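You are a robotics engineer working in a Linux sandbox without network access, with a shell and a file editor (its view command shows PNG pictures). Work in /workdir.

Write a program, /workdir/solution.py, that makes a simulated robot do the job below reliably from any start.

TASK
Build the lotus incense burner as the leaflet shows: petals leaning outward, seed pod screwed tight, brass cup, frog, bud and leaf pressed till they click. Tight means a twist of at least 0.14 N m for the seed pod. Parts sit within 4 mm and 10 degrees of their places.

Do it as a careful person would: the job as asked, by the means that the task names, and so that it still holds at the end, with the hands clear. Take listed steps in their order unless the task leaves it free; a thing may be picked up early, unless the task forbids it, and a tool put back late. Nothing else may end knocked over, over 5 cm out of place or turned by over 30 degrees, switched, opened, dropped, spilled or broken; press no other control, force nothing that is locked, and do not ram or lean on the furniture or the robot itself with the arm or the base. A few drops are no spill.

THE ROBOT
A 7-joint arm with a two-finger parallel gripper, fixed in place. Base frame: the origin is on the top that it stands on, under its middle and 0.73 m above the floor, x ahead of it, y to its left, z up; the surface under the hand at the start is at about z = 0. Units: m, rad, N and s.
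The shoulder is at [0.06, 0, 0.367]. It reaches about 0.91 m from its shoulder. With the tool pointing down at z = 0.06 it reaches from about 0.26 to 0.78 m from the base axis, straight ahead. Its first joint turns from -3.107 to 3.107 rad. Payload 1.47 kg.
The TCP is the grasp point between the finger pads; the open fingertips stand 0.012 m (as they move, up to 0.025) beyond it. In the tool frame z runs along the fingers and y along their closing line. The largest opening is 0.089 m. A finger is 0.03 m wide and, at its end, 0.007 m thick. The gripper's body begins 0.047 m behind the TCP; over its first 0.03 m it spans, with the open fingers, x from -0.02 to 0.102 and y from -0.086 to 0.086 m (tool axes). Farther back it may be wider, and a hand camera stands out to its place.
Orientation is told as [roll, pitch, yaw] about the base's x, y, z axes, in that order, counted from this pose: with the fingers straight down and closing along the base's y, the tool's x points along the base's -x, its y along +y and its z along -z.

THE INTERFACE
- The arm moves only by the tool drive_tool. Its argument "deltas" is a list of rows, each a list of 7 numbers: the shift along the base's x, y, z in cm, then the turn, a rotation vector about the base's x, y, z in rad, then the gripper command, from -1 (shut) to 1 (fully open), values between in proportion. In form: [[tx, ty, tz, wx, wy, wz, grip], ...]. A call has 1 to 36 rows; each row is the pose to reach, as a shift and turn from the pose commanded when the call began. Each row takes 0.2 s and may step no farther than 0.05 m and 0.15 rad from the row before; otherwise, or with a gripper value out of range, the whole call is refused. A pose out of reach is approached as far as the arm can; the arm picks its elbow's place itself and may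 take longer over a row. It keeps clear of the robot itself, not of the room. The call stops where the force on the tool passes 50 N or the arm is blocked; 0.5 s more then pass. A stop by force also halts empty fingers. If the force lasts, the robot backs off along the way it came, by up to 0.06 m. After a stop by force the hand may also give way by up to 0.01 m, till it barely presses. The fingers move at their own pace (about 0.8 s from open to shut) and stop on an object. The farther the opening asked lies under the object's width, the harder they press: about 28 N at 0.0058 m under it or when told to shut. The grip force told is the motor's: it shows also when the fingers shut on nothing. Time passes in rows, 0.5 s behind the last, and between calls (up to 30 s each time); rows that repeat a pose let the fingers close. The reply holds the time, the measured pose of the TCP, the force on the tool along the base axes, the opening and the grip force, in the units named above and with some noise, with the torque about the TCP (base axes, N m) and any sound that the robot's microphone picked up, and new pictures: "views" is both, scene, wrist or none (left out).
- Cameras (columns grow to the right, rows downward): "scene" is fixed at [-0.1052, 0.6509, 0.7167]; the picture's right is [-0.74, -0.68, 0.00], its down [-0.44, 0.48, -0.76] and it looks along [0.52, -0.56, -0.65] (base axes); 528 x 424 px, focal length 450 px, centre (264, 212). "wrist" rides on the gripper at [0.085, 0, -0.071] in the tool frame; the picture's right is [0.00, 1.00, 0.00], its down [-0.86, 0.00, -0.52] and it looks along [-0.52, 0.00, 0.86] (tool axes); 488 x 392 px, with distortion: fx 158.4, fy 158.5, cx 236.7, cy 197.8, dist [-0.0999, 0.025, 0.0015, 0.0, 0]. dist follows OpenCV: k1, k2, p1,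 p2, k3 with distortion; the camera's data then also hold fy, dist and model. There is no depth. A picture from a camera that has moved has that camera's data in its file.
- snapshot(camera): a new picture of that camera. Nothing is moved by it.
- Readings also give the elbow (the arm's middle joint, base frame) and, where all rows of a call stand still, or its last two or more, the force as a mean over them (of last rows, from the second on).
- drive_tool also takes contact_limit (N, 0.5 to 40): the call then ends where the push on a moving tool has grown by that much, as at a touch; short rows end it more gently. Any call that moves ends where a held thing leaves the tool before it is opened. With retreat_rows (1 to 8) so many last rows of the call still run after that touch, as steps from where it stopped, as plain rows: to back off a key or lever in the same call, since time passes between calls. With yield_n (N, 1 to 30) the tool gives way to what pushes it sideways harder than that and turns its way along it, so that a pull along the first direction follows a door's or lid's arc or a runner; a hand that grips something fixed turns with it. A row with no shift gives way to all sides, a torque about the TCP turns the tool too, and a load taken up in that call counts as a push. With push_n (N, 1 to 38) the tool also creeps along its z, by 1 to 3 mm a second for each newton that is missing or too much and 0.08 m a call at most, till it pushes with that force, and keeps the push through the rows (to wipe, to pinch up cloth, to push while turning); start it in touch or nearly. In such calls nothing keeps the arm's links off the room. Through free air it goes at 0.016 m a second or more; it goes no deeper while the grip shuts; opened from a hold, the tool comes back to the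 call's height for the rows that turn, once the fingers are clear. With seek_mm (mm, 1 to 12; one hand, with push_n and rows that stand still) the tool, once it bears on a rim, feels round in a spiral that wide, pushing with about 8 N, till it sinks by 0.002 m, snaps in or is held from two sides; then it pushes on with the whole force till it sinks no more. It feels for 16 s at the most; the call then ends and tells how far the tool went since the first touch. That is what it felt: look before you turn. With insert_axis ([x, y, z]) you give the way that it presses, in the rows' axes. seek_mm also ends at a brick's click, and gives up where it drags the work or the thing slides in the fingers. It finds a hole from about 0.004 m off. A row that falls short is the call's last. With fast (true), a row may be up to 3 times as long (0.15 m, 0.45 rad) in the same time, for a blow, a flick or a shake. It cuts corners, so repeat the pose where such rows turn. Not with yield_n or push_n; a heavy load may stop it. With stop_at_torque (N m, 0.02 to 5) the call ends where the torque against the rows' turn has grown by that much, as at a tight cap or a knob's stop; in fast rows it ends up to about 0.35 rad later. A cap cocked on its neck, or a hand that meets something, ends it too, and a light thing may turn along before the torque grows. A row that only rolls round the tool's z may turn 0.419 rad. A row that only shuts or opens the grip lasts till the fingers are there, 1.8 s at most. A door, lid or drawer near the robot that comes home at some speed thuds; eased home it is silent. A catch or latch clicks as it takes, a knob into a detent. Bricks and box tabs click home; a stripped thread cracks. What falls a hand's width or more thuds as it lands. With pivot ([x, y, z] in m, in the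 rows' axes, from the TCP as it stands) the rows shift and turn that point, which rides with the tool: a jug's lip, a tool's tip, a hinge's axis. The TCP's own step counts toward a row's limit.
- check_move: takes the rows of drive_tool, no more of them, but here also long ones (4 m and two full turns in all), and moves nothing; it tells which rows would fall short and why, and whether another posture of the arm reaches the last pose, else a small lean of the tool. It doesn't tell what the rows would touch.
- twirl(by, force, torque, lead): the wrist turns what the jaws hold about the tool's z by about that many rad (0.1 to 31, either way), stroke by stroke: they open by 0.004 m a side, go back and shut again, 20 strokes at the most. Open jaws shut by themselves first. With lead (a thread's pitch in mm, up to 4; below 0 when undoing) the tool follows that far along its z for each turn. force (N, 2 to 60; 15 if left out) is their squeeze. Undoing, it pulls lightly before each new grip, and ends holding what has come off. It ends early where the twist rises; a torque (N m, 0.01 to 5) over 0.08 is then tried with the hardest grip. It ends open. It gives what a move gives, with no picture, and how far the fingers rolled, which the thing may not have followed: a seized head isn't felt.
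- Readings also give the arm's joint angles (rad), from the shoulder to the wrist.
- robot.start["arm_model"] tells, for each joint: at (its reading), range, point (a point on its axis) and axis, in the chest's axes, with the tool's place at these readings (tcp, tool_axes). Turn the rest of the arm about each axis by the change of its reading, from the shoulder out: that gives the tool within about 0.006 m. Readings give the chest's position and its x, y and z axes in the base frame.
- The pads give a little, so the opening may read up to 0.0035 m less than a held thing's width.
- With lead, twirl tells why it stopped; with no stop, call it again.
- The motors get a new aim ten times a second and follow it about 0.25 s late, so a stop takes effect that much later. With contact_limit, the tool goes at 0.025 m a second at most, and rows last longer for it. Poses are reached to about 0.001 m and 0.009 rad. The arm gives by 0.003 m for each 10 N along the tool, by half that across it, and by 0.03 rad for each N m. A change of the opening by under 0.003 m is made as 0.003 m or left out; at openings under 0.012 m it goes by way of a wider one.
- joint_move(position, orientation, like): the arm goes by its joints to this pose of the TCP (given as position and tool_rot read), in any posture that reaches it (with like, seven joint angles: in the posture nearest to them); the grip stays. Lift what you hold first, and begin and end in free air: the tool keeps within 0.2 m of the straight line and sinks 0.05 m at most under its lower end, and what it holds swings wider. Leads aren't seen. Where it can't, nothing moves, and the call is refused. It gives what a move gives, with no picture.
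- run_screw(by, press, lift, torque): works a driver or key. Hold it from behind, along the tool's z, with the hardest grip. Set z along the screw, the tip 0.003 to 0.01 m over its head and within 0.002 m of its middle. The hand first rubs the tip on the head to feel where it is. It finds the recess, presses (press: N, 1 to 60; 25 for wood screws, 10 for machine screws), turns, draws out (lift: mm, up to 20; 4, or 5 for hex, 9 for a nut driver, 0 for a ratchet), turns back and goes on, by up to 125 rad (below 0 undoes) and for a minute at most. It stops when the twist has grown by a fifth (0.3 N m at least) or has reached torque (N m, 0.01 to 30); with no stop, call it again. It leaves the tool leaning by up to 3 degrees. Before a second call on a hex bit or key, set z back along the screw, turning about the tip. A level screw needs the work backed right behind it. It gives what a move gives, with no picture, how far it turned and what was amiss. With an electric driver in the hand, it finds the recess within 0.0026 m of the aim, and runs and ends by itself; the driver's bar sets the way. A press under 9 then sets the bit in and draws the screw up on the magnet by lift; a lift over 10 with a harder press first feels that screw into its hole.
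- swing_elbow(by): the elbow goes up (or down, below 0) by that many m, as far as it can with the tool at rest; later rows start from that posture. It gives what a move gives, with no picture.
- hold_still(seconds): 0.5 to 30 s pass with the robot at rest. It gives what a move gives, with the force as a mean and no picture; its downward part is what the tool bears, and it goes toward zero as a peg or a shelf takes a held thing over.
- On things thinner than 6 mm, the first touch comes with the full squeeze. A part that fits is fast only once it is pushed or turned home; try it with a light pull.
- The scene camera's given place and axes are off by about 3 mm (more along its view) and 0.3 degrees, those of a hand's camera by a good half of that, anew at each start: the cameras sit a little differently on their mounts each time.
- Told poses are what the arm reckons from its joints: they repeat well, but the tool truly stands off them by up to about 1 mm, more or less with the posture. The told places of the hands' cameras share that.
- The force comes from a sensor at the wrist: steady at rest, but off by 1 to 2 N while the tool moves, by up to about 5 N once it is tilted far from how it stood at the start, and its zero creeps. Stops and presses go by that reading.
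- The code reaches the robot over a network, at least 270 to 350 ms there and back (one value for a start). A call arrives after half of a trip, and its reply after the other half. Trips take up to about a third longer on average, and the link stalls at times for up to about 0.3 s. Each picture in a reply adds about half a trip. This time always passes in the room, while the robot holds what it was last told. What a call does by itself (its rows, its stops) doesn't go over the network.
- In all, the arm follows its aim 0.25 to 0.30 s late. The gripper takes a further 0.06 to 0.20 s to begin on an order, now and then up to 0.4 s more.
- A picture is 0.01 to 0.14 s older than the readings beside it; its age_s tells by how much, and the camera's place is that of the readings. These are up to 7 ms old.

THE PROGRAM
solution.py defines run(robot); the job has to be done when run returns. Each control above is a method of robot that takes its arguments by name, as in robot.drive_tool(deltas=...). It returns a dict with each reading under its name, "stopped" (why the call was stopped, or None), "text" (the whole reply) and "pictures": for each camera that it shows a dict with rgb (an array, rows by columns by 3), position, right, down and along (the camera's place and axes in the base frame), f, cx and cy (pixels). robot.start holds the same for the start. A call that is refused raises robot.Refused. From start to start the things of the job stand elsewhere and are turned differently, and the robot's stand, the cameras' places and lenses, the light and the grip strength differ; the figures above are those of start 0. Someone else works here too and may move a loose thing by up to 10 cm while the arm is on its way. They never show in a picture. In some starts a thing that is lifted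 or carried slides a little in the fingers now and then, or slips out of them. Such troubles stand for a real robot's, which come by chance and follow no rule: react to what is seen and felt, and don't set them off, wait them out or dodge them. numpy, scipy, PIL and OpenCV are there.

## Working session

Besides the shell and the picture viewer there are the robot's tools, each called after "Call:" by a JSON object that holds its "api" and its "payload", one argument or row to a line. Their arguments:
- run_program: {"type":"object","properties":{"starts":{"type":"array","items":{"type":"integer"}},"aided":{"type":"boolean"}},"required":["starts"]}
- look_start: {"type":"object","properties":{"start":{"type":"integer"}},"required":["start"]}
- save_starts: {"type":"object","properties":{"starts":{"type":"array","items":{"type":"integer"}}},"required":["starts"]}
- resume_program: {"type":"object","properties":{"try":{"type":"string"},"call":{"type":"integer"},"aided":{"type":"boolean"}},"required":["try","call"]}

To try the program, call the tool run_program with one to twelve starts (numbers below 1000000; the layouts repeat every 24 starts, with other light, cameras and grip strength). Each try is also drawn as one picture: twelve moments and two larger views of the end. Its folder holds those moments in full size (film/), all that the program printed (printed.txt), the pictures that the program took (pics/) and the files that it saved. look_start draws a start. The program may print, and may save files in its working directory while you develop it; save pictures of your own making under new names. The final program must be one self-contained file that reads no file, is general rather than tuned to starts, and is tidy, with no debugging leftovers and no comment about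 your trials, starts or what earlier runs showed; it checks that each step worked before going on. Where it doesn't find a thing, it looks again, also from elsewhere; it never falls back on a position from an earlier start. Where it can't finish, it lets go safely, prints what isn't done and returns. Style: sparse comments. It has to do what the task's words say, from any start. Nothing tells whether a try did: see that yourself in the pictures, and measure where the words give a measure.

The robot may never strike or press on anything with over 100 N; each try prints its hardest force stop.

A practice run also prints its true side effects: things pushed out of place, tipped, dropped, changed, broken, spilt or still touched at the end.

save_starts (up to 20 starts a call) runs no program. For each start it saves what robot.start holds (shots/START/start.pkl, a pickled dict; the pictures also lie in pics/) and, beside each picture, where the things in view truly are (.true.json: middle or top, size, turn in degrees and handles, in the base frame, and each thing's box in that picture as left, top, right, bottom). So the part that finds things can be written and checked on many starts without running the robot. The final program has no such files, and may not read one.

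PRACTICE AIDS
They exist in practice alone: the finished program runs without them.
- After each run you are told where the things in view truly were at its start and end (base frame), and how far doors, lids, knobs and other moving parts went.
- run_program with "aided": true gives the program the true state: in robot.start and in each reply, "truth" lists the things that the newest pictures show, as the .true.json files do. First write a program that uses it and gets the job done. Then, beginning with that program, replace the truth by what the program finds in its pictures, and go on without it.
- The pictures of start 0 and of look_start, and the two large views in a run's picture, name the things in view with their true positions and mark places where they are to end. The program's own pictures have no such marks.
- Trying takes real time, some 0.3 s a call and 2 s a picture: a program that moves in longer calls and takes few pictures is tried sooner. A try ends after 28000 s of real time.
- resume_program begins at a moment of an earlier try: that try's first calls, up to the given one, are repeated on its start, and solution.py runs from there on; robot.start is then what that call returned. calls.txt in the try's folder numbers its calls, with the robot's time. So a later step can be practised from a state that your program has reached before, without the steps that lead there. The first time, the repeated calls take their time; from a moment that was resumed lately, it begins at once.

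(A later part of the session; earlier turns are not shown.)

```bash
cd /workdir && cat src/30_view.py src/40_chain.py
```

```text
# ---------------------------------------------------------------- seeing

class Lens:
    """What all pictures share: the camera's true seat, the colour of the light and the leaflet's board."""

    def __init__(self):
        self.correction = np.eye(4)
        self.light = np.ones(3)
        self.board = None


class View:
    def __init__(self, picture, lens, opening):
        self.lens, self.opening = lens, opening
        self.rgb = picture['rgb']
        self.told = frame(np.stack([picture[k] for k in ('right', 'down', 'along')], 1), picture['position'])
        self.focal = np.array([picture['f'], picture.get('fy', picture['f'])])
        self.centre = np.array([picture['cx'], picture['cy']])
        self.dist = np.array(picture.get('dist', np.zeros(5)), float)
        self.nudge = np.eye(4)
        self.cache = {}

    @property
    def T(self):
        return self.told @ self.lens.correction @ self.nudge

    def kept(self, name, make):
        if name not in self.cache:
            self.cache[name] = make()
        return self.cache[name]

    def project(self, local):
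        k1, k2, p1, p2, _ = self.dist.tolist()
        depth = np.maximum(local[..., 2], 1e-3)
        x, y = np.clip(local[..., 0] / depth, -3, 3), np.clip(local[..., 1] / depth, -3, 3)
        r2 = x * x + y * y
        gain = 1 + r2 * (k1 + k2 * r2) + 2 * (p1 * y + p2 * x)
        return np.stack([x * gain + p2 * r2, y * gain + p1 * r2], -1) * self.focal + self.centre

    def pixels(self, points):
        return self.project(put(inv(self.T), points))

    def rays(self, pixels):
        matrix = np.array([[self.focal[0], 0, self.centre[0]], [0, self.focal[1], self.centre[1]], [0, 0, 1]])
        flat = cv2.undistortPoints(np.array(pixels, float).reshape(-1, 1, 2), matrix, self.dist)[:, 0]
        return unit(np.c_[flat, np.ones(len(flat))]) @ self.T[:3, :3].T

    def inside(self, pixels, margin=0):
        return ((pixels >= margin) & (pixels <= np.array(self.rgb.shape[1::-1]) - 1 - margin)).all(-1)

    def read(self, image, pixels):
        """The image's values at the nearest pixels, or at its border."""
        index = np.round(pixels).astype('i4')
        return image[np.clip(index[..., 1], 0, image.shape[0] - 1), np.clip(index[..., 0], 0, image.shape[1] - 1)]

    def hand_mask(self):
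        """Where the picture shows the hand, or ends."""
        def make():
            mask = np.zeros(self.rgb.shape[:2], 'u1')
            to_camera = inv(CAMERA @ self.lens.correction)
            blocks = hand_blocks(self.opening, self.opening)[:5]
            for (x0, x1, y0, y1, z), back in zip(blocks, np.r_[blocks[1:4, 4] - 2 * MM, -0.075, -0.09]):
                for side in (1, -1):
                    corners = lattice((x0, x1), np.linspace(y0, y1, 4) * side, np.linspace(back, z, 4))
                    corners = self.project(put(to_camera, corners))
                    cv2.fillConvexPoly(mask, cv2.convexHull(np.round(corners).astype('i4')), 1)
            mask[:3], mask[:, 0], mask[:, -1], mask[int(0.79 * len(mask)):] = 1, 1, 1, 1
            return cv2.dilate(mask, np.ones((3, 3), 'u1')) > 0
        return self.kept('hand', make)

    def shows(self, points, pixels):
        """Whether the points are hidden neither by the hand nor by the leaflet."""
        free = ~self.read(self.hand_mask(), pixels)
        if self.lens.board is not None:
            eye, local = put(inv(self.lens.board), self.T[:3, 3]), put(inv(self.lens.board), points)
            hit = eye + (local - eye) * (eye[0] / (eye[0] - local[..., :1] + 1e-9))
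            free = free & ~((local[..., 0] * eye[0] < 0) & (np.abs(hit[..., 1]) < 0.215) & (hit[..., 2] < 0.305))
        return free

    def tones(self):
        """Per pixel two log colour ratios and the log brightness, all against the table top's."""
        def make():
            logs = np.log(cv2.GaussianBlur(self.rgb.astype('f4'), (0, 0), 0.6) / self.lens.light.astype('f4') + 0.08)
            red, blue, level = logs[..., 0] - logs[..., 1], logs[..., 2] - logs[..., 1], logs.mean(-1)
            plain = (np.hypot(red, blue) < 0.08) & (np.abs(level) < 0.7) & ~self.hand_mask()
            small = (slice(None, None, 4),) * 2
            weight, around = plain[small].astype('f4'), 0.08
            for _ in range(3):
                total = cv2.GaussianBlur(weight, (0, 0), 7) + 0.02
                around = (cv2.GaussianBlur(weight * level[small], (0, 0), 7) + 0.02 * np.mean(around)) / total
                weight = plain[small] / (1 + ((level[small] - around) / 0.12) ** 4)
            return np.dstack([red, blue, level - cv2.resize(around, level.shape[::-1])])
        return self.kept('tones', make)

    def paint(self, paint, blur=0.0):
        """How much each pixel looks like that paint, from 0 to 1."""
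        def make():
            if blur:
                return cv2.GaussianBlur(self.paint(paint), (0, 0), blur)
            red, blue, level = np.moveaxis(self.tones(), -1, 0)
            hue, slack, low, high, dim, bright = PAINTS[paint]
            strength = np.hypot(red, blue)
            off = np.abs((np.arctan2(blue, red) - hue * DEG + np.pi) % (2 * np.pi) - np.pi)
            misfit = np.square(np.maximum(off - slack * DEG, 0) * strength / (0.015 + 0.06 * strength)) * (slack < 90)
            misfit += np.square((strength - np.clip(strength, low, high)) / (0.02 + 0.18 * low))
            misfit += np.square((level - np.clip(level, dim, bright)) / 0.09)
            return np.exp(-0.5 * misfit).astype('f4')
        return self.kept((paint, blur), make)

    def edges(self, at, normal, reach):
        """Offset along each normal of the nearest clear edge, and how clear it is."""
        steps = np.arange(-reach - 2, reach + 2.01, 0.5)
        line, side = at[:, None] + steps[:, None] * normal[:, None], normal[:, None, ::-1] * (0.7, -0.7)
        image = self.kept('image', lambda: self.rgb.astype('f4') * np.float32(110 / self.lens.light))
        profile = sum(cv2.remap(image, (line + s * side).astype('f4'), None, cv2.INTER_CUBIC,
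                                borderMode=cv2.BORDER_REPLICATE) for s in (-1, 0, 1)) / 3
        slope, steps = profile[:, 2:] - profile[:, :-2], steps[2:-2]
        grey = slope.mean(-1, keepdims=True)
        strength = np.sqrt(grey[..., 0] ** 2 + 3 * ((slope - grey) ** 2).sum(-1))
        left, peak, right = strength[:, :-2], strength[:, 1:-1], strength[:, 2:]
        merit = (peak >= right) & (peak > left) & (np.abs(steps) <= reach)
        merit = merit * np.sqrt(peak) * np.minimum(peak / 8, 1) * np.exp(-0.6 * (steps / reach) ** 2)
        best = merit.argmax(1)
        left, peak, right = (a[np.arange(len(at)), best] for a in (left, peak, right))
        offset = steps[best] + 0.25 * (left - right) / np.minimum(left - 2 * peak + right, -1e-6)
        found = merit.max(1) > 0
        return offset * found, np.clip((peak - 2) / 12, 0, 1) * found


def twist(x):
    return pose(x[3:], x[:3])


def spread(T, slide, lift, tip, spin):
    """Covariance of a pose, in its own axes, from deviations along and about the level and upright axes."""
    axes = np.kron(np.eye(2), T[:3, :3])
    return axes.T @ np.diag(np.square([slide, slide, lift, tip, tip, spin])) @ axes


def fit(shape, T, prior, views, reaches, covers=(), ground=None, slack=0.25 * MM, calibrate=False):
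    """Fits a shape's edges to the views, past the covers (shape, pose) and above the ground.

    Returns the pose, its covariance and the share of the outline that lies on edges.
    """
    if not views:
        return T, prior, 0.0
    size = 12 + 6 * len(views)
    lens, start, seat = views[0].lens, T, views[0].lens.correction
    stiffness = np.diag(1 / np.square(np.r_[np.ones(6), np.repeat((2 * MM, 0.004) if calibrate else (1e-7, 1e-7), 3),
                                            np.tile(np.repeat((slack, 2.5 * slack), 3), len(views))]))
    stiffness[:6, :6] = inv(prior)
    x, support = np.zeros(size), 0.0
    masks = [cover_masks(view, covers, put(T, shape.centre), shape.size) for view in views]
    for reach in reaches:
        rows, misses, weights, lengths = [], [], [], []
        for k, (view, mask) in enumerate(zip(views, masks)):
            points, normal, length = shape.outline(view, T)
            world = put(T, points)
            at, depth = view.pixels(world), norm(world - view.T[:3, 3], axis=1)
            seen = view.shows(world, at) & (view.read(mask, at) > depth)
            if ground:
                seen &= ~sunk(world, ground)
            if seen.sum() < 4:
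                continue
            points, normal, length, world, at = (a[seen] for a in (points, normal, length, world, at))
            miss, clear = view.edges(at, normal, reach)
            pull = np.stack([((view.pixels(world + d) - at) * normal).sum(1) for d in np.eye(3) * 1e-5], 1) * 1e5
            row = np.zeros((len(at), size))
            own, held = pull @ T[:3, :3], pull @ view.T[:3, :3]
            row[:, :6] = np.hstack([own, np.cross(points, own)])
            row[:, 6:12] = -np.hstack([held, np.cross(put(inv(view.T), world), held)])
            row[:, 12 + 6 * k:18 + 6 * k] = row[:, 6:12]
            rows.append(row), misses.append(miss), weights.append(length * clear), lengths.append(length)
        if not rows:
            support, hessian = 0.0, stiffness
            break
        J, miss, weight, step = np.vstack(rows), np.concatenate(misses), np.concatenate(weights), np.zeros(size)
        for scale in np.maximum(reach * np.array([0.8, 0.4, 0.25, 0.25]), 0.35):
            trust = weight / (1 + ((miss - J @ step) / scale) ** 2) ** 1.5 / 0.45 ** 2
            hessian = J.T @ (trust[:, None] * J) + stiffness
            step = np.linalg.solve(hessian, J.T @ (trust * miss) - stiffness @ x)
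        x += step
        support = (weight * np.exp(-((miss - J @ step) / 0.7) ** 2)).sum() / np.concatenate(lengths).sum()
        T, lens.correction = start @ twist(x[:6]), seat @ twist(x[6:12]) if calibrate else seat
        for view, nudge in zip(views, x[12:].reshape(-1, 6)):
            view.nudge = twist(nudge)
    for view in views:
        view.nudge = np.eye(4)
    return T, inv(hessian)[:6, :6], support


def sunk(points, ground):
    height = ground(points)
    return (height > 0) & (points[..., 2] < height + 1 * MM)


def cover_masks(view, covers, centre, size):
    """Per pixel the distance from which on something is hidden by the covers."""
    depth, eye = np.full(view.rgb.shape[:2], 9.0, 'f4'), view.T[:3, 3]
    for shape, T in covers:
        middle = put(T, shape.centre)
        if norm(np.cross(middle - eye, unit(centre - eye))) < shape.size + size:
            mask = cv2.dilate(shape.draw(view, T, np.zeros(depth.shape, 'u1')), np.ones((5, 5), 'u1')) > 0
            depth[mask] = np.minimum(depth[mask], norm(middle - eye) - 0.3 * shape.size)
    return depth


def likeness(shape, poses, views, blur, ground=None):
    """For each pose the seen area that has the shape's paints less that which has not, and the seen area."""
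    points, normals, area, paints = shape.spots[:, :3], shape.spots[:, 3:6], shape.spots[:, 6], shape.spots[:, 7]
    area = area / area.sum()
    if ground:
        area = area * ~sunk(put(poses, points), ground)
    score, total = np.zeros(len(poses)), np.full(len(poses), 1e-6)
    for view in views:
        T = (inv(view.T) @ poses).astype('f4')
        local = put(T, points)
        facing = -(normals @ np.swapaxes(T[:, :3, :3], 1, 2) * unit(local)).sum(-1)
        at = view.project(local)
        weight = area * np.maximum(facing, 0) * ~view.read(view.hand_mask(), at) / len(views)
        for paint in set(shape.paints):
            i = paints == paint
            score += (weight[:, i] * (1.5 * view.read(view.paint(paint, blur), at[:, i]) - 0.5)).sum(1)
        total += weight.sum(1)
    return score, total


def drawn(view, things):
    mask = np.zeros(view.rgb.shape[:2], 'u1')
    for shape, T in things:
        if put(inv(view.T) @ T, shape.centre)[2] > 0.04:
            shape.draw(view, T, mask)
    return mask


def halo(shape, T, view, covers):
    """How much of the shape's main paint lies just outside its outline."""
    points, normal, length = shape.outline(view, T)
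    at = view.pixels(put(T, points)) + 2.5 * normal
    length = length * (view.read(cover_masks(view, covers, put(T, shape.centre), shape.size), at) > 8)
    outside = view.read(drawn(view, [(shape, T)]), at) == 0
    return (length * outside * view.read(view.paint(shape.paints[0]), at)).sum() / (length.sum() + 1e-9)


def climb(merit, poses, pivot, steps, random, keep=24):
    """Improves the best of the poses by random steps (shift, turn) about their pivot; the best come first."""
    values = merit(poses, 0)
    for stage, (slide, turn) in enumerate(steps):
        order = np.argsort(-values)[:max(keep, 3 * keep >> stage)]
        poses, count = poses[order], len(order)
        moves = pose(random.normal(size=(count, 14, 3)) * turn, random.normal(size=(count, 14, 3)) * slide)
        moves[:, 0] = np.eye(4)
        centres = pose(at=put(poses, [pivot]))
        tries = centres @ moves @ inv(centres) @ poses[:, None]
        values = merit(tries.reshape(-1, 4, 4), stage / len(steps)).reshape(count, -1)
        poses, values = tries[np.arange(count), values.argmax(1)], values.max(1)
    return poses[np.argsort(-values)]


def nearest_views(views, point, count):
    """The nearest views that show the point, from different sides."""
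    views = [v for v in views if v.shows(point, v.pixels(point)) and v.inside(v.pixels(point), 12)]
    chosen = []
    for view in sorted(views, key=lambda v: norm(v.T[:3, 3] - point)):
        if all(unit(view.T[:3, 3] - point) @ unit(v.T[:3, 3] - point) < 0.985 for v in chosen):
            chosen.append(view)
    return chosen[:count]


def votes(views, paint, points, size, known=()):
    """How well the views agree on a patch of that paint and about that size at the points, known things aside."""
    score, total = np.zeros(len(points)), np.zeros(len(points))
    for view in views:
        at, far = view.pixels(points), norm(points - view.T[:3, 3], axis=1)
        taken = drawn(view, [(shape, T) for shape, T in known if paint in shape.paints])
        image = view.paint(paint) * (1 - cv2.dilate(taken, np.ones((3, 3), 'u1')))
        blur = max(0.25 * size * view.focal[0] / (view.T[2, 3] + 0.05), 0.6)
        patch = cv2.GaussianBlur(image, (0, 0), blur) - cv2.GaussianBlur(image, (0, 0), 4 * blur)
        weight = view.shows(points, at) * np.minimum(0.4 / far, 1.2) ** 3
        score += weight * view.read(patch, at)
        total += weight
    return score / (total + 0.6)


def table_colour(views):
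    """The colour of the top, as the commonest dull colour in the views."""
    colours = np.vstack([view.rgb[4:220:3, ::3].reshape(-1, 3) for view in views]) + 1.0
    ratios = np.log(colours[:, ::2] / colours[:, 1:2])
    mode = np.median(ratios, 0)
    for _ in range(8):
        near = norm(ratios - mode, axis=1) < 0.06
        mode = np.median(ratios[near], 0)
    return np.median(colours[near, 1]) * np.exp([mode[0], 0, mode[1]])


# ---------------------------------------------------------------- the arm

class Chain:
    """Kinematics of the arm, for many postures at once."""

    def __init__(self, start):
        model, chest = start['arm_model'], np.array(start['chest position'])
        self.rest = np.array(model['at'])
        self.low, self.high = np.array(model['range']).T
        self.points = np.array(model['point']) + chest
        self.axes = unit(np.array(model['axis'], float))
        self.tool = frame(np.array(model['tool_axes']).T, np.array(model['tcp']) + chest)
        self.foot = self.points[0] * (1, 1, 0)
        self.cross = np.cross(np.eye(3), self.axes[:, None])

    def forward(self, q):
        """Tool poses, joint points and joint axes."""
        R, t = np.tile(np.eye(3), (len(q), 1, 1)), np.zeros((len(q), 3))
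        points, axes = [], []
        for point, axis, K, angle in zip(self.points, self.axes, self.cross, (q - self.rest).T):
            points.append(R @ point + t)
            axes.append(R @ axis)
            R = R @ (np.eye(3) + np.sin(angle)[:, None, None] * K + (1 - np.cos(angle))[:, None, None] * (K @ K))
            t = points[-1] - R @ point
        T = np.tile(np.eye(4), (len(q), 1, 1))
        T[:, :3, :3], T[:, :3, 3] = R, t
        return T @ self.tool, np.stack(points, 1), np.stack(axes, 1)

    def solve(self, T, q, rounds=30):
        """Postures near q that reach T, and whether they do."""
        q, todo = np.array(q, float), np.arange(len(T))
        low, high = self.low + 0.12, self.high - 0.12
        for _ in range(rounds):
            now, points, axes = self.forward(q[todo])
            error = np.hstack([T[todo, :3, 3] - now[:, :3, 3], 0.25 * rotvec(T[todo] @ inv(now))])
            busy = np.abs(error).max(1) > 0.5 * MM
            todo, error, now, points, axes = todo[busy], error[busy], now[busy], points[busy], axes[busy]
            if not len(todo):
                break
            J = np.concatenate([np.cross(axes, now[:, None, :3, 3] - points), 0.25 * axes], -1)
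            for _ in range(2):
                normal = np.swapaxes(J, 1, 2) @ J + 2e-4 * np.eye(6)
                step = (J @ np.linalg.solve(normal, error[..., None]))[..., 0]
                J[((q[todo] <= low) & (step < 0)) | ((q[todo] >= high) & (step > 0))] = 0
            step *= np.minimum(1, 0.5 / (np.abs(step).max(1, keepdims=True) + 1e-9))
            q[todo] = np.clip(q[todo] + step, low, high)
        done = np.ones(len(T), bool)
        done[todo] = False
        return q, done

    def seeds(self, T, swing, flip):
        """Rough postures for T with the elbow swung aside and the wrist flipped or not."""
        wrist = T[:, :3, 3] - 0.247 * T[:, :3, 2] - self.points[0]
        wrist -= unit(wrist * (1, 1, 0)) * (-0.06 if flip else 0.06)
        span = np.clip(norm(wrist, axis=1), 0.15, 0.63)
        bend = np.arccos(np.clip((span ** 2 - 0.298 ** 2 - 0.351 ** 2) / (2 * 0.298 * 0.351), -1, 1))
        lift = np.arctan2(0.351 * np.sin(bend), 0.298 + 0.351 * np.cos(bend))
        q = np.zeros((len(T), 7))
        q[:, 0] = heading(wrist) - 0.8 * swing
        q[:, 1] = np.arctan2(norm(wrist[:, :2], axis=1), wrist[:, 2]) - lift - 0.18
        q[:, 2] = swing
        q[:, 3] = bend + 0.4
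        _, _, axes = self.forward(q)
        along, hinge, z = axes[:, 4], axes[:, 5], T[:, :3, 2]
        wanted = unit(np.cross(along, z)) * (-1 if flip else 1)
        q[:, 4] = np.arctan2((np.cross(hinge, wanted) * along).sum(1), (hinge * wanted).sum(1))
        q[:, 5] = np.arccos(np.clip((along * z).sum(1), -1, 1)) * (-1 if flip else 1)
        q[:, 6] = rotvec(inv(self.forward(q)[0]) @ T)[:, 2]
        return np.clip(q, self.low + 0.12, self.high - 0.12)

    def balls(self, q):
        """Centres of the balls, of radii BALLS, that cover the links."""
        T, points, axes = self.forward(q)
        elbow, wrist = points[:, 3], points[:, 4]
        centres = [elbow] + [wrist - s * axes[:, 4] for s in (0.3, 0.22, 0.15, 0.08)]
        centres += [wrist + s * axes[:, 5] for s in (-0.03, 0.03)]
        centres += [T[:, :3, 3] - s * T[:, :3, 2] for s in (0.27, 0.22, 0.17, 0.12)]
        return np.stack(centres, 1)


BALLS = np.array([75, 60, 52, 52, 52, 52, 52, 48, 48, 48, 48]) * MM
```

```bash
cd /workdir && cat src/50_hand.py src/65_clutter.py
```

```text
WIDEST = 0.089
CAMERA = frame(np.array([(0, 1, 0), (-0.8555, 0, -0.5178), (-0.5178, 0, 0.8555)]).T, (0.085, 0, -0.071))


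def fingertip(opening):
    return np.sqrt((55 * MM) ** 2 - (opening / 2 - 9 * MM) ** 2) - 29.7 * MM


def hand_blocks(inner, outer):
    """The hand as blocks (x from, x to, |y| from, |y| to, z to) that reach back along the tool without end."""
    a, b, tip = inner / 2 / MM, outer / 2 / MM, fingertip(inner) / MM
    return MM * np.array([(-15, 15, a, b + 7, tip), (-15, 15, a, b + 12, tip - 18), (-17, 17, a, b + 24, tip - 37),
                          (-19, 19, a, b + 40, tip - 51), (-23, 23, -1, 56, -45), (-40, 40, -1, 52, -75),
                          (20, 84, -1, 23, -66), (80, 117, -1, 23, -57)])


def block_corners(blocks):
    return np.vstack([lattice(b[:2], (-b[3], b[3]), (b[4], -0.1)) for b in blocks])


class HandField:
    """Distances to the hand with its fingers anywhere between two openings, on a grid of 1 mm in the tool's frame."""
    LOW, HIGH, FAR = np.array([-70, 0, -170]), np.array([145, 115, 52]), 20 * MM

    def __init__(self, inner, outer):
        blocks = hand_blocks(inner, outer)
        self.corners = block_corners(blocks)
        x, y, z = (np.arange(a, b + 1, dtype='f4') * np.float32(MM) for a, b in zip(self.LOW, self.HIGH))
        best = np.full((len(x), len(y), len(z)), self.FAR ** 2, 'f4')
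        for x0, x1, y0, y1, z1 in blocks.astype('f4'):
            dx, dy, dz = ((v - np.clip(v, a, b)) ** 2 for v, a, b in ((x, x0, x1), (y, y0, y1), (z, -0.15, z1)))
            np.minimum(best, dx[:, None, None] + dy[:, None] + dz, out=best)
        self.grid = np.sqrt(best).astype('f2')

    def room(self, points, offsets):
        """The least distance of the points (tool's frame) from the hand, moved by each of the offsets."""
        points = np.round(np.c_[points[:, 0], np.abs(points[:, 1]), points[:, 2]] / MM).astype('i4') - self.LOW
        top = self.HIGH - self.LOW
        points = points[((points >= 0) & (points <= top)).all(1)]
        points = points[self.grid[tuple(points.T)] < 0.99 * self.FAR]
        moved = np.clip(points - np.round(offsets / MM).astype('i4')[:, None], 0, top)
        return self.grid[moved[..., 0], moved[..., 1], moved[..., 2]].min(1, initial=self.FAR)


def own_body(foot):
    """Points on the robot's mounting plate, its post and its column."""
    plate = lattice(np.arange(-140, 141, 10), np.arange(-215, 216, 10), (0, 35, 70, 100)) * MM
    rings = lattice(np.arange(0, 6.28, 0.25), np.arange(0.1, 0.44, 0.015))
    post = lattice(np.arange(0, 6.28, 0.6), np.arange(0.1, 0.9, 0.015))
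    return np.vstack([plate, polar(rings[:, 0], 0.066, rings[:, 1]) + foot,
                      polar(post[:, 0], 0.03, post[:, 1]) + (-0.09, 0.16, 0)])


class Space:
    """What stands about, as points above a flat top; snags are tool poses at which something went wrong."""

    def __init__(self, chain, fine=(), rough=(), ground=None, snags=()):
        self.chain, self.ground, self.snags = chain, ground, snags
        self.own = cKDTree(own_body(chain.foot))
        self.fine = np.vstack([np.zeros((0, 3)), *fine])
        self.rough = np.vstack([self.own.data, *rough])
        self.others = cKDTree(np.vstack([[(0, 0, -1)], thinned(self.fine, 8 * MM), *rough]))

    def hand_room(self, T, offsets, field):
        """For poses close together and each offset: the hand's room to things, also when raised, and to the ground."""
        corners = put(T, (field.corners[field.corners[:, 2] > -0.09] + offsets[:, None]).reshape(-1, 3))
        floor = (corners[..., 2] - self.ground(corners)).reshape(len(T), len(offsets), -1).min(-1)
        room, centre = np.zeros(floor.shape), T[:, :3, 3].mean(0)
        far = norm(self.fine - centre, axis=1)
        fine = np.vstack([self.fine[far < 0.05], thinned(self.fine[(far >= 0.05) & (far < 0.2)], 4 * MM)])
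        fine = fine[(fine[:, 2] > self.ground(fine) + 0.5 * MM) | (fine[:, 2] > self.ground(centre[None]) + 2 * MM)]
        coarse = thinned(fine, 4 * MM)
        fine = np.vstack([fine] + [(coarse - h * UP)[coarse[:, 2] > h] for h in (0.01, 0.022, 0.04)])
        rough = self.rough[norm(self.rough - centre, axis=1) < 0.22]
        for i in np.flatnonzero(floor.max(1) > 0):
            near, clutter = (field.room(put(inv(T[i]), points), offsets) for points in (fine, rough))
            room[i] = np.minimum(near, clutter - 4 * MM)
        return room, floor

    def arm_room(self, q):
        balls = self.chain.balls(q)
        room = np.minimum(self.others.query(balls, distance_upper_bound=0.15)[0], balls[..., 2]) - BALLS
        own = self.own.query(balls[:, 2:], distance_upper_bound=0.15)[0] - BALLS[2:]
        return np.minimum(room.min(1), own.min(1))

    def travel_room(self, q, opening, load):
        """Free room around arm, hand and load in postures q, roughly."""
        T = self.chain.forward(q)[0]
        tip, half = fingertip(opening), opening / 2
        points = np.vstack([block_corners(hand_blocks(opening, opening)[[0, 3, 7]]), load,
                            lattice([0], (-half, 0, half), (tip, 0, -0.03)), [(0.06, 0, -0.07)]])
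        points = put(T, points)
        room = np.minimum(self.others.query(points, distance_upper_bound=0.1)[0], points[..., 2] - 0.03)
        room = np.minimum(room, self.own.query(points, distance_upper_bound=0.1)[0])
        return np.minimum(room.min(1), self.arm_room(q) + 0.01)

    def postures(self, T, near):
        """For each pose the best posture and its cost, which is infinite where there is none."""
        best, costs = np.zeros((len(T), 7)), np.full(len(T), np.inf)
        chain = self.chain
        starts = [np.tile(near, (len(T), 1))]
        starts += [chain.seeds(T, swing, flip) for swing, flip in SWINGS]
        for seed in starts:
            q, done = chain.solve(T, seed)
            i = np.flatnonzero(done)
            if not len(i):
                continue
            q, room = q[i], self.arm_room(q[i])
            slack = np.minimum(q - chain.low, chain.high - q).min(1)
            cost = (0.5 * np.abs(q[:, 2]) + 0.35 * np.abs(q[:, 4]) + 0.12 * np.abs(q - near).max(1)
                    + 1.5 * (q[:, 5] < 0) + 3 * np.maximum(0.35 - np.abs(q[:, 5]), 0)
                    + 4 * np.maximum(0.35 - slack, 0) + 3 * np.maximum(1.0 - q[:, 3], 0)
                    + 40 * np.maximum(0.045 - room, 0))
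            better = (room > 0.012) & (cost < costs[i])
            best[i[better]], costs[i[better]] = q[better], cost[better]
        return best, costs

    def approaches(self, T, raised, near):
        """For each pose the posture at its raised pose from which to go there, and the cost of that."""
        q, cost = self.postures(T, near)
        above, done = self.chain.solve(raised, q)
        done &= (np.abs(above - q).max(1) < 0.9) & (self.arm_room(above) > 0.012)
        for snag in self.snags:
            alike = np.exp(-(norm(rotvec(T @ inv(snag)), axis=1) / 0.35) ** 2)
            cost += (0.5 + 2 * alike) * (norm(T[:, :3, 3] - snag[:3, 3], axis=1) < 0.025)
        return above, np.where(done, cost, np.inf)

    def hides(self, point, T):
        """Whether something stands between the point and the camera at each tool pose."""
        rays = unit(put(T, [CAMERA[:3, 3]]) - point) * np.arange(0.014, 0.08, 0.005)[:, None]
        return self.others.query(point + rays, distance_upper_bound=0.01)[0].min(1) < 5 * MM


SWINGS = ((0, False), (0.6, False), (-0.6, False), (1.2, False), (-1.2, False), (0.7, True), (-0.7, True))


class Hand:
    """The robot's calls, with the commanded pose kept track of."""

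    def __init__(self, robot):
        self.robot, self.chain = robot, Chain(robot.start)
        self.opening, self.load, self.clicks = WIDEST, np.zeros((0, 3)), 0
        self.random = np.random.default_rng(0)
        self.note(robot.start)
        self.aim = self.at

    def note(self, reply):
        self.reply = reply
        self.at = frame(Rotation.from_euler('xyz', reply['tool_rot']).as_matrix() @ TOOL_DOWN, reply['position'])
        self.q, self.width = np.array(reply['joint angles']), reply['grip_width']
        self.force = np.array(reply['contact_force'])
        heard = [line for line in reply.get('text', '').split('\n') if line.startswith('heard')]
        self.clicks += any('snap' in line or 'click' in line for line in heard)
        return reply

    def rows(self, path):
        grip = np.clip(2 * self.opening / WIDEST - 1, -1, 1)
        return [[*(100 * (T[:3, 3] - self.aim[:3, 3])).tolist(), *rotvec(T @ inv(self.aim)).tolist(), float(grip)]
                for T in path]

    def call(self, control, **arguments):
        try:
            return self.note(control(**arguments))
        except self.robot.Refused as refusal:
            raise Setback(f'the robot refuses ({refusal})')

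    def drive(self, path, **options):
        reply = self.call(self.robot.drive_tool, deltas=self.rows(path), **options)
        self.aim = self.at if reply['stopped'] or 'short' in reply['text'] else path[-1]
        return reply

    def line(self, goal, speed):
        far, turn = gap(self.aim, goal)
        count = int(np.clip(np.ceil(max(far / (0.2 * speed), turn / 0.1)), 1, 34))
        return list(between(self.aim, goal, np.arange(1, count + 1) / count))

    def move(self, goal, speed=0.1, **options):
        return self.drive(self.line(goal, speed) + [goal], **options)

    def can_move(self, *goals):
        return 'every row is in reach' in self.robot.check_move(deltas=self.rows(goals))['text']

    def grip(self, opening):
        self.opening = opening
        self.drive([self.aim] * 4)

    def jump(self, T, q):
        angles = Rotation.from_matrix(T[:3, :3] @ TOOL_DOWN).as_euler('xyz')
        self.call(self.robot.joint_move, position=T[:3, 3].tolist(), orientation=angles.tolist(), like=q.tolist())
        self.aim = T
        if self.reply['stopped'] or gap(self.at, T)[0] > 8 * MM:
            self.aim = self.at
            raise Setback('the arm was stopped on its way')

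    def route(self, goal, space):
        """Postures that lead to the goal through free air."""
        ends = space.travel_room(np.array([self.q, goal]), self.opening, self.load)

        def is_free(route, room):
            q = np.vstack([np.linspace(a, b, int(np.abs(b - a).max() / 0.05) + 3) for a, b in zip(route, route[1:])])
            away = np.stack([np.abs(q - end).max(1) for end in (self.q, goal)], 1)
            needed = np.minimum((ends - 4 * MM + 0.06 * away).min(1), room)
            return (space.travel_room(q, self.opening, self.load) >= needed).all()

        def raised(q, by, inward=2):
            T = self.chain.forward(q[None])[0]
            out = T[0, :3, 3] * LEVEL - self.chain.foot
            return self.chain.solve(shift(by * UP + inward * by * (0.4 * unit(out) - out)) @ T, q[None])[0][0]

        def ways(detours):
            middle, low, high = (self.q + goal) / 2, self.chain.low + 0.3, self.chain.high - 0.3
            yield []
            for h in (0.06, 0.15):
                yield [raised(middle, h)]
            for inward, h in lattice((0, 2), (0.08, 0.16, 0.26)):
                yield [raised(self.q, h, inward), raised(goal, h, inward)]
            for _ in range(detours):
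                via = np.clip(middle + self.random.normal(0, 0.4, 7), low, high)
                yield [raised(self.q, 0.12, 0), raised(via, 0.2), raised(goal, 0.12, 0)]

        for room, detours in ((0.04, 0), (0.025, 30), (0.014, 60)):
            for way in ways(detours):
                if is_free([self.q, *way, goal], room):
                    return [self.q, *way, goal]
        raise Setback('no free way for the arm')

    def legs(self, a, b):
        """Splits a joint move till the tool keeps near its straight line."""
        path = self.chain.forward(np.linspace(a, b, 9))[0][:, :3, 3]
        bow = norm(path - np.linspace(path[0], path[-1], 9), axis=1).max()
        if bow < 0.14 and path[:, 2].min() > min(path[0, 2], path[-1, 2]) - 0.03:
            return [b]
        return self.legs(a, (a + b) / 2) + self.legs((a + b) / 2, b)

    def travel(self, T, q, space):
        route = self.route(q, space)
        stops = [stop for a, b in zip(route, route[1:]) for stop in self.legs(a, b)]
        for stop in stops[:-1]:
            self.jump(self.chain.forward(stop[None])[0][0], stop)
        self.jump(T, q)

    def face(self, target, eyes, space, limit=0.02):
        """Takes the camera to the handiest of the given places, with the target in its free view."""
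        rays = unit(np.asarray(target) - np.atleast_2d(eyes))
        turns = unit(np.cross(UP, rays + (1e-6, 0, 0))) * np.arccos(rays[:, 2:])
        sights = pose(turns, np.atleast_2d(eyes))[:, None, None] @ yawed(np.arange(0, 360, 30) * DEG)[:, None]
        T = (sights @ pose(np.outer((-8 * DEG, -22 * DEG), (1, 0, 0))) @ inv(CAMERA)).reshape(-1, 4, 4)
        T = T[T[:, 2, 2] < -0.5]
        q, cost = space.postures(T, self.q)
        cost += 0.25 * np.abs(q - self.q).max(1) + 1.5 * (1 + T[:, 2, 2])
        cost[space.travel_room(q, self.opening, self.load) < limit] = np.inf
        for i in np.argsort(cost)[:4]:
            if np.isfinite(cost[i]):
                try:
                    self.travel(T[i], q[i], space)
                    return True
                except Setback:
                    continue
        return False


class Clutter:
    """Room that no picture has shown to be empty, as a grid of cells over the top."""
    STEP = 8 * MM

    def __init__(self, world):
        self.world = world
        side, heights = np.arange(-0.72, 0.72, self.STEP), np.arange(0.006, 0.165, self.STEP)
        self.cells = (lattice(side, side, heights) + world.dish.T[:3, 3] * LEVEL).astype('f4')
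        self.shape = len(side), len(side), len(heights)
        self.unknown = np.flatnonzero(world.in_reach(self.cells))
        self.points = np.zeros((0, 3))

    def clear_pixels(self, view):
        world = self.world
        clear = view.paint(TOP, 0.7) > 0.45
        for fixture in [world.dish, *world.racks]:
            clear |= (drawn(view, [(fixture.shape, fixture.T)]) > 0) & (view.paint(fixture.shape.paints[0], 0.7) > 0.3)
        known = world.covers() + [(HUB, world.dish.T), (LEAFLET, world.leaflet), (PLATE, np.eye(4))]
        clear |= cv2.dilate(drawn(view, known), np.ones((5, 5), 'u1')) > 0
        clear = cv2.morphologyEx(clear.astype('u1'), cv2.MORPH_OPEN, np.ones((3, 3), 'u1'))
        return cv2.morphologyEx(clear, cv2.MORPH_CLOSE, np.ones((7, 7), 'u1')) > 0

    def carve(self, views):
        for view in views:
            cells = self.cells[self.unknown]
            at = view.pixels(cells)
            self.unknown = self.unknown[~(view.read(self.clear_pixels(view), at) & view.shows(cells, at))]
        solid = np.zeros(self.shape, bool)
        solid.flat[self.unknown] = True
        labels = ndimage.label(solid, np.ones((3, 3, 3)))[0]
        standing = np.intersect1d(labels[..., :4], np.flatnonzero(np.bincount(labels.ravel()) > 5))
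        solid &= np.isin(labels, standing)
        self.points = self.cells[(solid & ~ndimage.binary_erosion(solid)).ravel()].astype(float)

    def space(self, but=None):
        """Everything that stands about but that part."""
        world = self.world
        board = put(world.lens.board, lattice([-0.002], np.arange(-0.21, 0.211, 0.007), np.arange(0, 0.302, 0.007)))
        base = put(world.leaflet, lattice(np.arange(0, 0.19, 0.01), (-0.2, 0.2), [0.01]))
        wall = put(world.wall, lattice([0], np.arange(-0.9, 0.9, 0.02), np.arange(0, 0.9, 0.02)))
        things = world.covers(but) + [(fixture.shape, fixture.T) for fixture in [world.dish, *world.racks]]
        return Space(world.chain, [put(T, shape.points) for shape, T in things], [self.points, board, base, wall],
                     world.ground, world.snags)
```

```bash
cd /workdir && cat src/60_world.py src/75_scout.py
```

```text
# ---------------------------------------------------------------- what stands where

class Fixture:
    """The dish or a rack; edges is the shape by which it is located."""

    def __init__(self, shape, edges, T):
        self.shape, self.edges, self.T = shape, edges, T


class Site:
    """A place for a part: its seat in a fixture, reached by sinking so deep from where it first meets the opening."""

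    def __init__(self, fixture, seat, depth):
        self.fixture, self.seat, self.depth = fixture, seat, depth

    @property
    def T(self):
        return self.fixture.T @ self.seat if self.fixture else self.seat


class Part:
    def __init__(self, kind, T, merit, support):
        self.kind, self.T, self.merit, self.support = kind, T, merit, support
        self.site, self.troubles = None, 0

    @property
    def heart(self):
        return put(self.T, self.kind.heart)


class World:
    def __init__(self, chain, lens):
        self.chain, self.lens = chain, lens
        self.random = np.random.default_rng(1)
        self.racks, self.parts, self.snags = [], [], []
        self.dish = self.leaflet = self.wall = None

    def peaks(self, views, paint, size, heights, centre, span, step, known=()):
        """Places where a patch of that paint may be, the likeliest first."""
        side = np.arange(-span, span + step / 2, step)
        points = lattice(side, side, heights) + centre * LEVEL
        score, free = np.zeros(len(points)), self.in_reach(points)
        score[free] = votes(views, paint, points[free], size, known)
        score = score.reshape(len(side), len(side), -1)
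        best = score.max(-1)
        top = (best == ndimage.maximum_filter(best, max(int(0.6 * size / step), 3))) & (best > 0.04)
        places = points.reshape(score.shape + (3,))[(*np.nonzero(top), score.argmax(-1)[top])]
        return places[np.argsort(-best[top])]

    def ground(self, points):
        height = np.zeros(points.shape[:-1])
        for rack in self.racks:
            local = np.abs(put(inv(rack.T), points))
            height[(local[..., 0] < 0.105) & (local[..., 1] < 0.11)] = RACK_TOP
        if self.dish is not None:
            local = put(inv(self.dish.T), points)[..., :2] / MM
            for at, radius, z in (((0, 0), 118, 10), ((0, 0), 57, 27), ((0, 0), 35, 41),
                                  (GREEN_SOCKET, 10, 25), (PINK_SOCKET, 10, 25)):
                height[norm(local - at, axis=-1) < radius] = z * MM
        return height

    def find_patch(self, views, paint, place, border):
        """The level pose near the place at which the border has that paint just inside it but not outside."""
        inner, outer = (border + by * unit(border * LEVEL) for by in (-0.012, 0.012))

        def merit(poses, _):
            return sum(sign * v.read(v.paint(paint, 1.5), v.pixels(put(poses, points))).mean(1)
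                       for v in views for sign, points in ((1, inner), (-1, outer)))

        T = shift((place + self.random.normal(0, 0.035, (600, 3))) * LEVEL) @ yawed(np.arange(600.0))
        return climb(merit, T, (0, 0, 0), [(s * MM * LEVEL, s * 0.01 * UP) for s in (12, 8, 5, 3, 2, 1)],
                     self.random, 6)[0]

    def find_dish(self, views, centre, span):
        best = None
        covers = self.covers(seated=False)
        for place in self.peaks(views, GLAZE, 0.2, [0.012], centre, span, 0.015)[:4]:
            near = nearest_views(views, place, 3)
            if not near:
                continue
            T = self.find_patch(near, GLAZE, place, polar(np.arange(0, 6.28, 0.2), 0.119, 0.013))
            turned = T @ yawed(np.arange(0, 360, 1.0) * DEG)
            score = sum(v.read(v.paint(paint, 1.5), v.pixels(put(turned, [(*np.multiply(at, MM), 0.023)])))[:, 0]
                        for v in near for paint, at in ((GREEN, GREEN_SOCKET), (PINK, PINK_SOCKET)))
            T = turned[ndimage.gaussian_filter1d(score, 3, mode='wrap').argmax()]
            T, _, support = fit(HUB, T, spread(T, 4 * MM, 0.3 * MM, 0.002, 0.04), near, (4, 3, 2, 2),
                                covers + self.seated_at(T), slack=2 * MM)
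            if support > 0.35 and score.max() > 0.4 and (best is None or support > best[0]):
                best = support, T

    def calibrate(self, views):
        """Finds the camera's true seat on the hand, together with the dish."""
        centre = self.dish.T[:3, 3]
        views = [v for v in nearest_views(views, centre, 12) if unit(v.T[:3, 3] - centre)[2] > 0.6]
        for slack, reaches in ((2 * MM, (5, 4, 3, 2)), (0.25 * MM, (4, 3, 2, 2, 1.5, 1.5))):
            self.dish.T = fit(HUB, self.dish.T, spread(self.dish.T, 4 * MM, 0.3 * MM, 0.002, 0.03), views, reaches,
                              slack=slack, calibrate=slack < MM)[0]

    def find_racks(self, views):
        found = []
        for place in self.peaks(views, WOOD, 0.2, [RACK_TOP], self.dish.T[:3, 3], 0.45, 0.015)[:3]:
            near = nearest_views(views, place, 4)
            if not near or any(norm(place - rack.T[:3, 3]) < 0.15 for rack in found):
                continue
            rough, options = self.find_patch(near, WOOD, place, PINK_RACK.meshes[0][-2]), []
            for shape, slots in ((PINK_RACK, PINK_SLOTS), (WHITE_RACK, WHITE_SLOTS)):
                for T in rough @ yawed(np.arange(4) * np.pi / 2):
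                    T, _, support = fit(shape, T, spread(T, 0.01, 0.3 * MM, 0.002, 0.1), near, (6, 4, 2))
                    middles = put(T, slots[:, :3, 3])
                    dark = np.mean([np.clip(-v.read(v.tones(), v.pixels(middles))[:, 2], 0, 1) for v in near])
                    options.append((support + 0.3 * dark, support, Fixture(shape, shape, T)))
            _, support, rack = max(options, key=lambda option: option[0])
            if support > 0.35 and np.divide(*likeness(rack.shape, rack.T[None], near, 0))[0] > 0.3:
                found.append(rack)
        return found

    def move_fixture(self, fixture, T):
        fixture.T = T
        for part in self.parts:
            if part.site:
                part.T = part.site.T

    def find_line(self, views, inner, outer, poses, turn):
        """The pose at which the inner points are most clearly brighter than the outer ones."""
        def merit(poses, stage):
            score = 0
            for view in views:
                level = view.kept('level', lambda: np.log(cv2.blur(view.rgb.mean(-1), (3, 3)) + 10))
                a, b = view.pixels(put(poses, inner)), view.pixels(put(poses, outer))
                step = np.clip(view.read(level, a) - view.read(level, b), -0.3, 0.45)
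                plain = view.read(view.paint(TOP), b) + 0.3
                score += (step * plain * ~view.read(view.hand_mask(), a) * ~view.read(view.hand_mask(), b)).mean(1)
            return score
        steps = [(s * MM * LEVEL, s * turn * UP) for s in (12, 10, 8, 6, 4, 3, 2, 1)]
        return climb(merit, poses, (0, 0, 0), steps, self.random, 10)[0]

    def find_leaflet(self, views):
        """The leaflet's board, which faces the dish, and the wall behind it."""
        self.lens.board = None
        count, across, up = 4000, np.linspace(-0.2, 0.2, 15), np.linspace(0.01, 0.13, 5)
        away = heading(self.dish.T[:3, 3] - self.chain.foot) + self.random.uniform(-1.3, 1.3, count)
        places = self.random.uniform((0.13, -0.12, 0), (0.36, 0.12, 0), (count, 3))
        poses = shift(self.dish.T[:3, 3]) @ yawed(away) @ pose(at=places)
        sides = lattice([0], (-1, 1), up)
        board = pitched(28.5 * DEG)
        inner = put(board, np.vstack([lattice([0], across, [0.007]), sides * (1, 0.203, 1)]))
        outer = np.vstack([lattice([-0.012], across, [0]), put(board, sides * (1, 0.222, 1))])
        T = self.find_line(views, inner, outer, poses, 0.005)
        self.leaflet = fit(LEAFLET, T, spread(T, 0.01, 0.5 * MM, 0.003, 0.04), nearest_views(views, T[:3, 3], 6),
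                           (6, 4, 3, 2))[0]
        self.lens.board = self.leaflet @ pitched(28.5 * DEG)
        along = np.r_[-0.5:-0.24:0.03, 0.26:0.5:0.03]
        poses = self.leaflet @ shift(self.random.uniform((0.15, 0, 0), (0.26, 0, 0), (300, 3)))
        poses = poses @ yawed(self.random.uniform(-0.08, 0.08, 300))
        self.wall = self.find_line(views, lattice([0], along, [0.012]), lattice([-0.01], along, [0]), poses, 0.002)

    def seated_at(self, dish):
        return [(p.kind.shape, dish @ p.site.seat) for p in self.parts if self.is_built_in(p)]

    def is_built_in(self, part):
        return part.site is not None and part.site.fixture is self.dish

    def loose(self, kind=None):
        return [part for part in self.parts if kind in (None, part.kind) and not self.is_built_in(part)]

    def covers(self, but=None, seated=True):
        return [(p.kind.shape, p.T) for p in self.parts if p is not but and (seated or not self.is_built_in(p))]

    def search(self, kind, place, views, wide=4 * MM, guess=None, but=None):
        """The part of that kind about that place that fits the views best, at rest or in any pose."""
        shape, count, random = kind.shape, 500, self.random
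        hull = thinned(shape.hull, 6 * MM)
        scale = shape.size * views[0].focal[0] / norm(place - views[0].T[:3, 3])

        def merit(poses, stage):
            lowest = put(poses, hull)[..., 2].min(1)
            blur = round(0.06 * scale + 0.5) if stage < 0.4 else 0.7
            return likeness(shape, poses, views, blur, self.ground)[0] + 8 * np.minimum(lowest + 1.5 * MM, 0)

        def alike(A, B):
            points = [(0, 0, 0), 2 * shape.centre] if kind.round else hull
            return norm(put(A, points) - put(B, points), axis=1).mean() < 0.12 * shape.size

        def best(poses, free, most, handicap):
            steps = [(s * (0.3 * MM + 0.015 * shape.size) * (1 if free else LEVEL), s * 0.04 * (1 if free else UP))
                     for s in (5, 5, 4, 3, 3, 2, 2, 1.5, 1)[::1 if free else 2]]
            tried = []
            for T in climb(merit, poses, kind.heart, steps, random, 24 if free else 6):
                if len(tried) < most and not any(alike(T, other) for other in tried):
                    tried.append(T)
                    doubt = spread(T, 3 * MM, *((3 * MM, 0.15) if free else (0.4 * MM, 0.025)), 0.15)
                    found.append(self.refine(kind, T, doubt, views, (3, 3, 2, 1.5), but))
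                    found[-1].merit -= handicap

        found, turns = [], yawed(random.uniform(0, 2 * np.pi, count))
        places = place + random.normal(0, wide, (count, 3))
        for rank, T in enumerate(kind.rests(self.ground(place[None])[0])):
            if abs(put(T, kind.heart)[2] - place[2]) < 0.02 + 3 * wide:
                best(shift(places[:150] * LEVEL) @ turns[:150] @ T, False, 1 if kind.round else 2, 0.04 * min(rank, kind.spins))
        tilts = pose(random.normal(0, (0.3, 1.0, 0), (count, 3)) + (0, 0.5 * kind.lies.max(), 0))
        best(shift(places) @ turns @ tilts @ shift(-kind.heart), True, 4, 0.1 if kind.spins else 0.02)
        if guess is not None:
            found.append(self.refine(kind, guess, spread(guess, 3 * MM, 1 * MM, 0.05, 0.15), views, (3, 3, 2, 1.5), but))
        return max(found, key=lambda part: part.merit)

    def refine(self, kind, T, doubt, views, reaches, but=None):
        def ground(points):
            height = self.ground(points)
            for other in self.parts:
                if self.is_built_in(other) and (other.kind, kind) in ((POD, CUP), (CUP, CONE)):
                    top = other.T[2, 3] + other.kind.shape.hull[:, 2].max()
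                    height[norm((points - other.T[:3, 3]) * LEVEL, axis=-1) < 0.012] = top
            return height

        shape, covers = kind.shape, self.covers(but)
        T, _, support = fit(shape, T, doubt, views, reaches, covers, ground)
        score, total = likeness(shape, T[None], views, 0, ground)
        merit = support + np.clip(score[0] / total[0], -0.5, 1) - np.mean([halo(shape, T, v, covers) for v in views])
        return Part(kind, T, merit / 2 + 40 * min(put(T, shape.hull)[:, 2].min() + 2 * MM, 0), support)

    def in_reach(self, points):
        free = (norm(points - self.chain.foot, axis=-1) < 0.82) & (np.abs(points[..., :2]) > (0.14, 0.215)).any(-1)
        if self.wall is not None:
            x, y, z = put(inv(self.leaflet), points).T
            free &= (put(inv(self.wall), points)[..., 0] < 0) & ~((x > 0.55 * z) & (np.abs(y) < 0.21))
        return free

    def outside(self, points):
        """How far the points lie outside the part of the top on which the things of the job stand."""
        corners = [put(fixture.T, fixture.shape.hull) for fixture in [self.dish, *self.racks]]
        planes = ConvexHull(np.vstack(corners + [part.heart for part in self.parts])[:, :2]).equations
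        return (points[..., :2] @ planes[:, :2].T + planes[:, 2]).max(-1)

    def discover(self, kind, views, wanted, centre=None, span=0.62):
        """Adds parts of that kind that the views show, till there are enough good ones."""
        size = 2 * norm(np.ptp(kind.shape.meshes[0].reshape(-1, 3), axis=0)) / 3
        heights = [0.008, 0.02, 0.034, 0.048] + [0.075, 0.09, 0.105] * (kind in (BUD, LEAF))
        centre, tried, doubtful, good = self.dish.T[:3, 3] if centre is None else centre, [], [], []
        for _ in range(3):
            known, before = self.covers() + [(HUB, self.dish.T)], len(good)
            places = self.peaks(views, kind.shape.paints[0], size, heights, centre, span, max(size / 6, 4 * MM), known)
            for place in places[:wanted + 6]:
                near = nearest_views(views, place, 3)
                if not near or any(norm(place - other) < 0.008 for other in tried):
                    continue
                tried.append(place)
                part = self.search(kind, place, near, 0.12 * size + 2 * MM)
                if self.is_new(part):
                    (good if part.merit > 0.6 else doubtful).append(part)
                    self.parts += [part] * (part in good)
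                if len(good) >= wanted and kind is not CUP:
                    return good
            if len(good) in (before, wanted):
                break
        for part in sorted(doubtful, key=lambda part: -part.merit):
            if len(good) < wanted and part.merit > 0.35 and self.is_new(part):
                good.append(part)
                self.parts.append(part)
        return good

    def is_new(self, part):
        return all(norm(part.heart - other.heart) > 0.014 for other in self.parts)


# ---------------------------------------------------------------- looking about

class Scout:
    """Takes the camera about and keeps the world up to date."""

    def __init__(self, hand):
        self.hand, self.lens = hand, Lens()
        self.world, self.clutter = World(hand.chain, self.lens), None

    def picture(self, reply=None):
        reply = reply or self.hand.drive([self.hand.aim], views='wrist')
        return View(reply['pictures']['wrist'], self.lens, self.hand.width)

    def look(self, target, eyes, space):
        return [self.picture()] if self.hand.face(target, eyes, space) else []

    def look_down(self, spot, height, space):
        out = (spot - self.hand.chain.foot) * LEVEL
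        eye = self.hand.chain.foot + unit(out) * np.clip(norm(out), 0.28, 0.6) + height * UP
        return self.look(spot, eye, space) or self.look(spot, eye - 0.08 * unit(out) + 0.04 * UP, space)

    def look_round(self, target, space, turn=0.0):
        """Two close views from opposite sides."""
        out = heading(target - self.hand.chain.foot) + turn
        views = []
        for side in (1, -1):
            for angles, radius, height in (((70, 90, 110), 0.11, 0.22), ((50, 90, 130, 155), 0.11, 0.28)):
                view = self.look(target, target + polar(out + side * np.multiply(angles, DEG), radius, height), space)
                if view:
                    views += view
                    break
        return views

    def sweep(self, spots, height, space):
        """Views down on the spots, which are given as seen from the dish toward the wall."""
        world, foot = self.world, self.hand.chain.foot
        spots = put(shift(world.dish.T[:3, 3]) @ yawed(heading(world.wall[:3, 0])), [(*spot, 0) for spot in spots])
        spots = spots[np.argsort(heading(spots - foot))][::1 if self.hand.q[0] < 0 else -1]
        return [view for spot in spots if 0.2 < norm(spot - foot) < 0.9 for view in self.look_down(spot, height, space)]

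    def balance(self, views):
        self.lens.light = table_colour(views)
        for view in views:
            view.cache.clear()

    def survey(self):
        world, foot, space = self.world, self.hand.chain.foot, Space(self.hand.chain)
        views, T = [], None
        for angle in (0, 50, -50, 100, -100, 25, -25):
            views += self.look_down(foot + polar(angle * DEG, 0.32), 0.42, space)
            if views:
                self.balance(views)
                T = world.find_dish(views, foot, 0.6)
            if T is not None:
                break
        else:
            raise Setback('the dish is nowhere to be seen')
        world.dish = Fixture(DISH, HUB, T)
        for angle, radius in ((40, 0.42), (0, 0.4), (-40, 0.42)):
            views += self.look_down(foot + polar(heading(T[:3, 3] - foot) + angle * DEG, radius), 0.41, space)
        self.balance(views)
        world.calibrate(views)
        world.find_leaflet(views)
        self.clutter = Clutter(world)
        space = self.clutter.space()
        views += self.sweep([(-0.16, 0.24), (-0.16, -0.24), (0.14, 0.3), (0.14, -0.3), (-0.12, 0.48), (-0.12, -0.48),
                             (0.18, 0.5), (0.18, -0.5)], 0.37, space)
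        views += self.look_round(T[:3, 3] + 0.04 * UP, space)
        self.balance(views)
        world.calibrate(views)
        world.find_leaflet(views)
        world.racks = world.find_racks(views)
        for kind, count in ((POD, 1), (BUD, 1), (LEAF, 1), (FROG, 1), (PINK_PETAL, 5), (WHITE_PETAL, 5), (CUP, 1),
                            (CONE, 1)):
            world.discover(kind, views, count)
        self.clutter = Clutter(world)
        self.clutter.carve(views)
        return views

    def search_for(self, kind, near=None):
        """Looks for a missing part: about the place where it was lost, then all over, from other places each time."""
        world = self.world
        for attempt in range(-2 if near is not None else 0, 3):
            space = self.clutter.space()
            if attempt < 0:
                views = self.look_round(near * LEVEL + 0.05 * UP, space, attempt + 2)
                views += self.look_down(near * LEVEL, 0.34, space)
                found = views and world.discover(kind, views, 1, near, 0.25)
            else:
                spots = lattice((-0.2, 0.14), (-0.5, -0.28, 0, 0.28, 0.5)) + world.random.uniform(-0.07, 0.07, (10, 2))
                views = self.sweep(spots, world.random.uniform(0.3, 0.38), space)
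                found = views and world.discover(kind, views, 1)
            if found:
                self.clutter.carve(views)
                return
        raise Setback(f'the {kind.name} is nowhere to be seen')

    def find_again(self, fixture):
        world = self.world
        views = self.look_round(fixture.T[:3, 3] + 0.08 * UP, self.clutter.space())
        if fixture is world.dish:
            T = world.find_dish(views, fixture.T[:3, 3], 0.2)
        else:
            T = next((rack.T for rack in world.find_racks(views) if rack.shape is fixture.shape), None)
        if T is not None:
            world.move_fixture(fixture, T)

    def see_fixture(self, fixture, views, wide=False):
        doubt = spread(fixture.T, (4 if wide else 1) * MM, 1 * MM, 0.002, 0.03 if wide else 0.006)
        T, _, support = fit(fixture.edges, fixture.T, doubt, views, (5, 3, 2, 1.5) if wide else (2, 1.5),
                            self.world.covers(), slack=(0.02 if len(views) == 1 else 0.25) * MM)
        if support > 0.35:
            self.world.move_fixture(fixture, T)
        return support > 0.35

    def update(self, part, views):
        """Finds a loose part anew in the views; if it isn't about where it was, the world forgets it."""
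        world = self.world
        seen = world.refine(part.kind, part.T, spread(part.T, 3 * MM, 1 * MM, 0.05, 0.15), views, (3, 3, 2, 1.5), part)
        if seen.merit < 0.8:
            seen = world.search(part.kind, part.heart, views, 3 * MM, part.T, part)
        if seen.merit < 0.5:
            world.parts.remove(part)
            world.discover(part.kind, views, 1, part.heart, 0.16)
            return False
        part.T, part.merit, part.site = seen.T, seen.merit, None
        return True

    def inspect(self, part):
        """Looks closely at a part and its neighbours; returns the views."""
        world, place = self.world, part.heart
        views = self.look_round(place, self.clutter.space(), 0.5 * (part.troubles - 1))
        if not views:
            raise Setback(f'no view of the {part.kind.name}')
        if not self.update(part, views):
            raise Setback(f'the {part.kind.name} is not where it was')
        for other in world.loose():
            if other is not part and norm(other.heart - place) < 0.1 and len(nearest_views(views, other.heart, 2)) > 1:
                self.update(other, views)
        self.clutter.carve(views)
        return views

    def is_seated(self, part, views):
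        """Whether the views show the part at its site."""
        self.see_fixture(part.site.fixture, views, True)
        T = part.site.T
        seen = self.world.refine(part.kind, T, spread(T, 1.5 * MM, 2 * MM, 0.07, 0.07), views, (4, 3, 2, 1.5), part)
        off = norm(put(seen.T, part.kind.hold) - put(T, part.kind.hold))
        return seen.support > 0.45 and off < 3 * MM and tilt_of(inv(T) @ seen.T) < 8 * DEG
```

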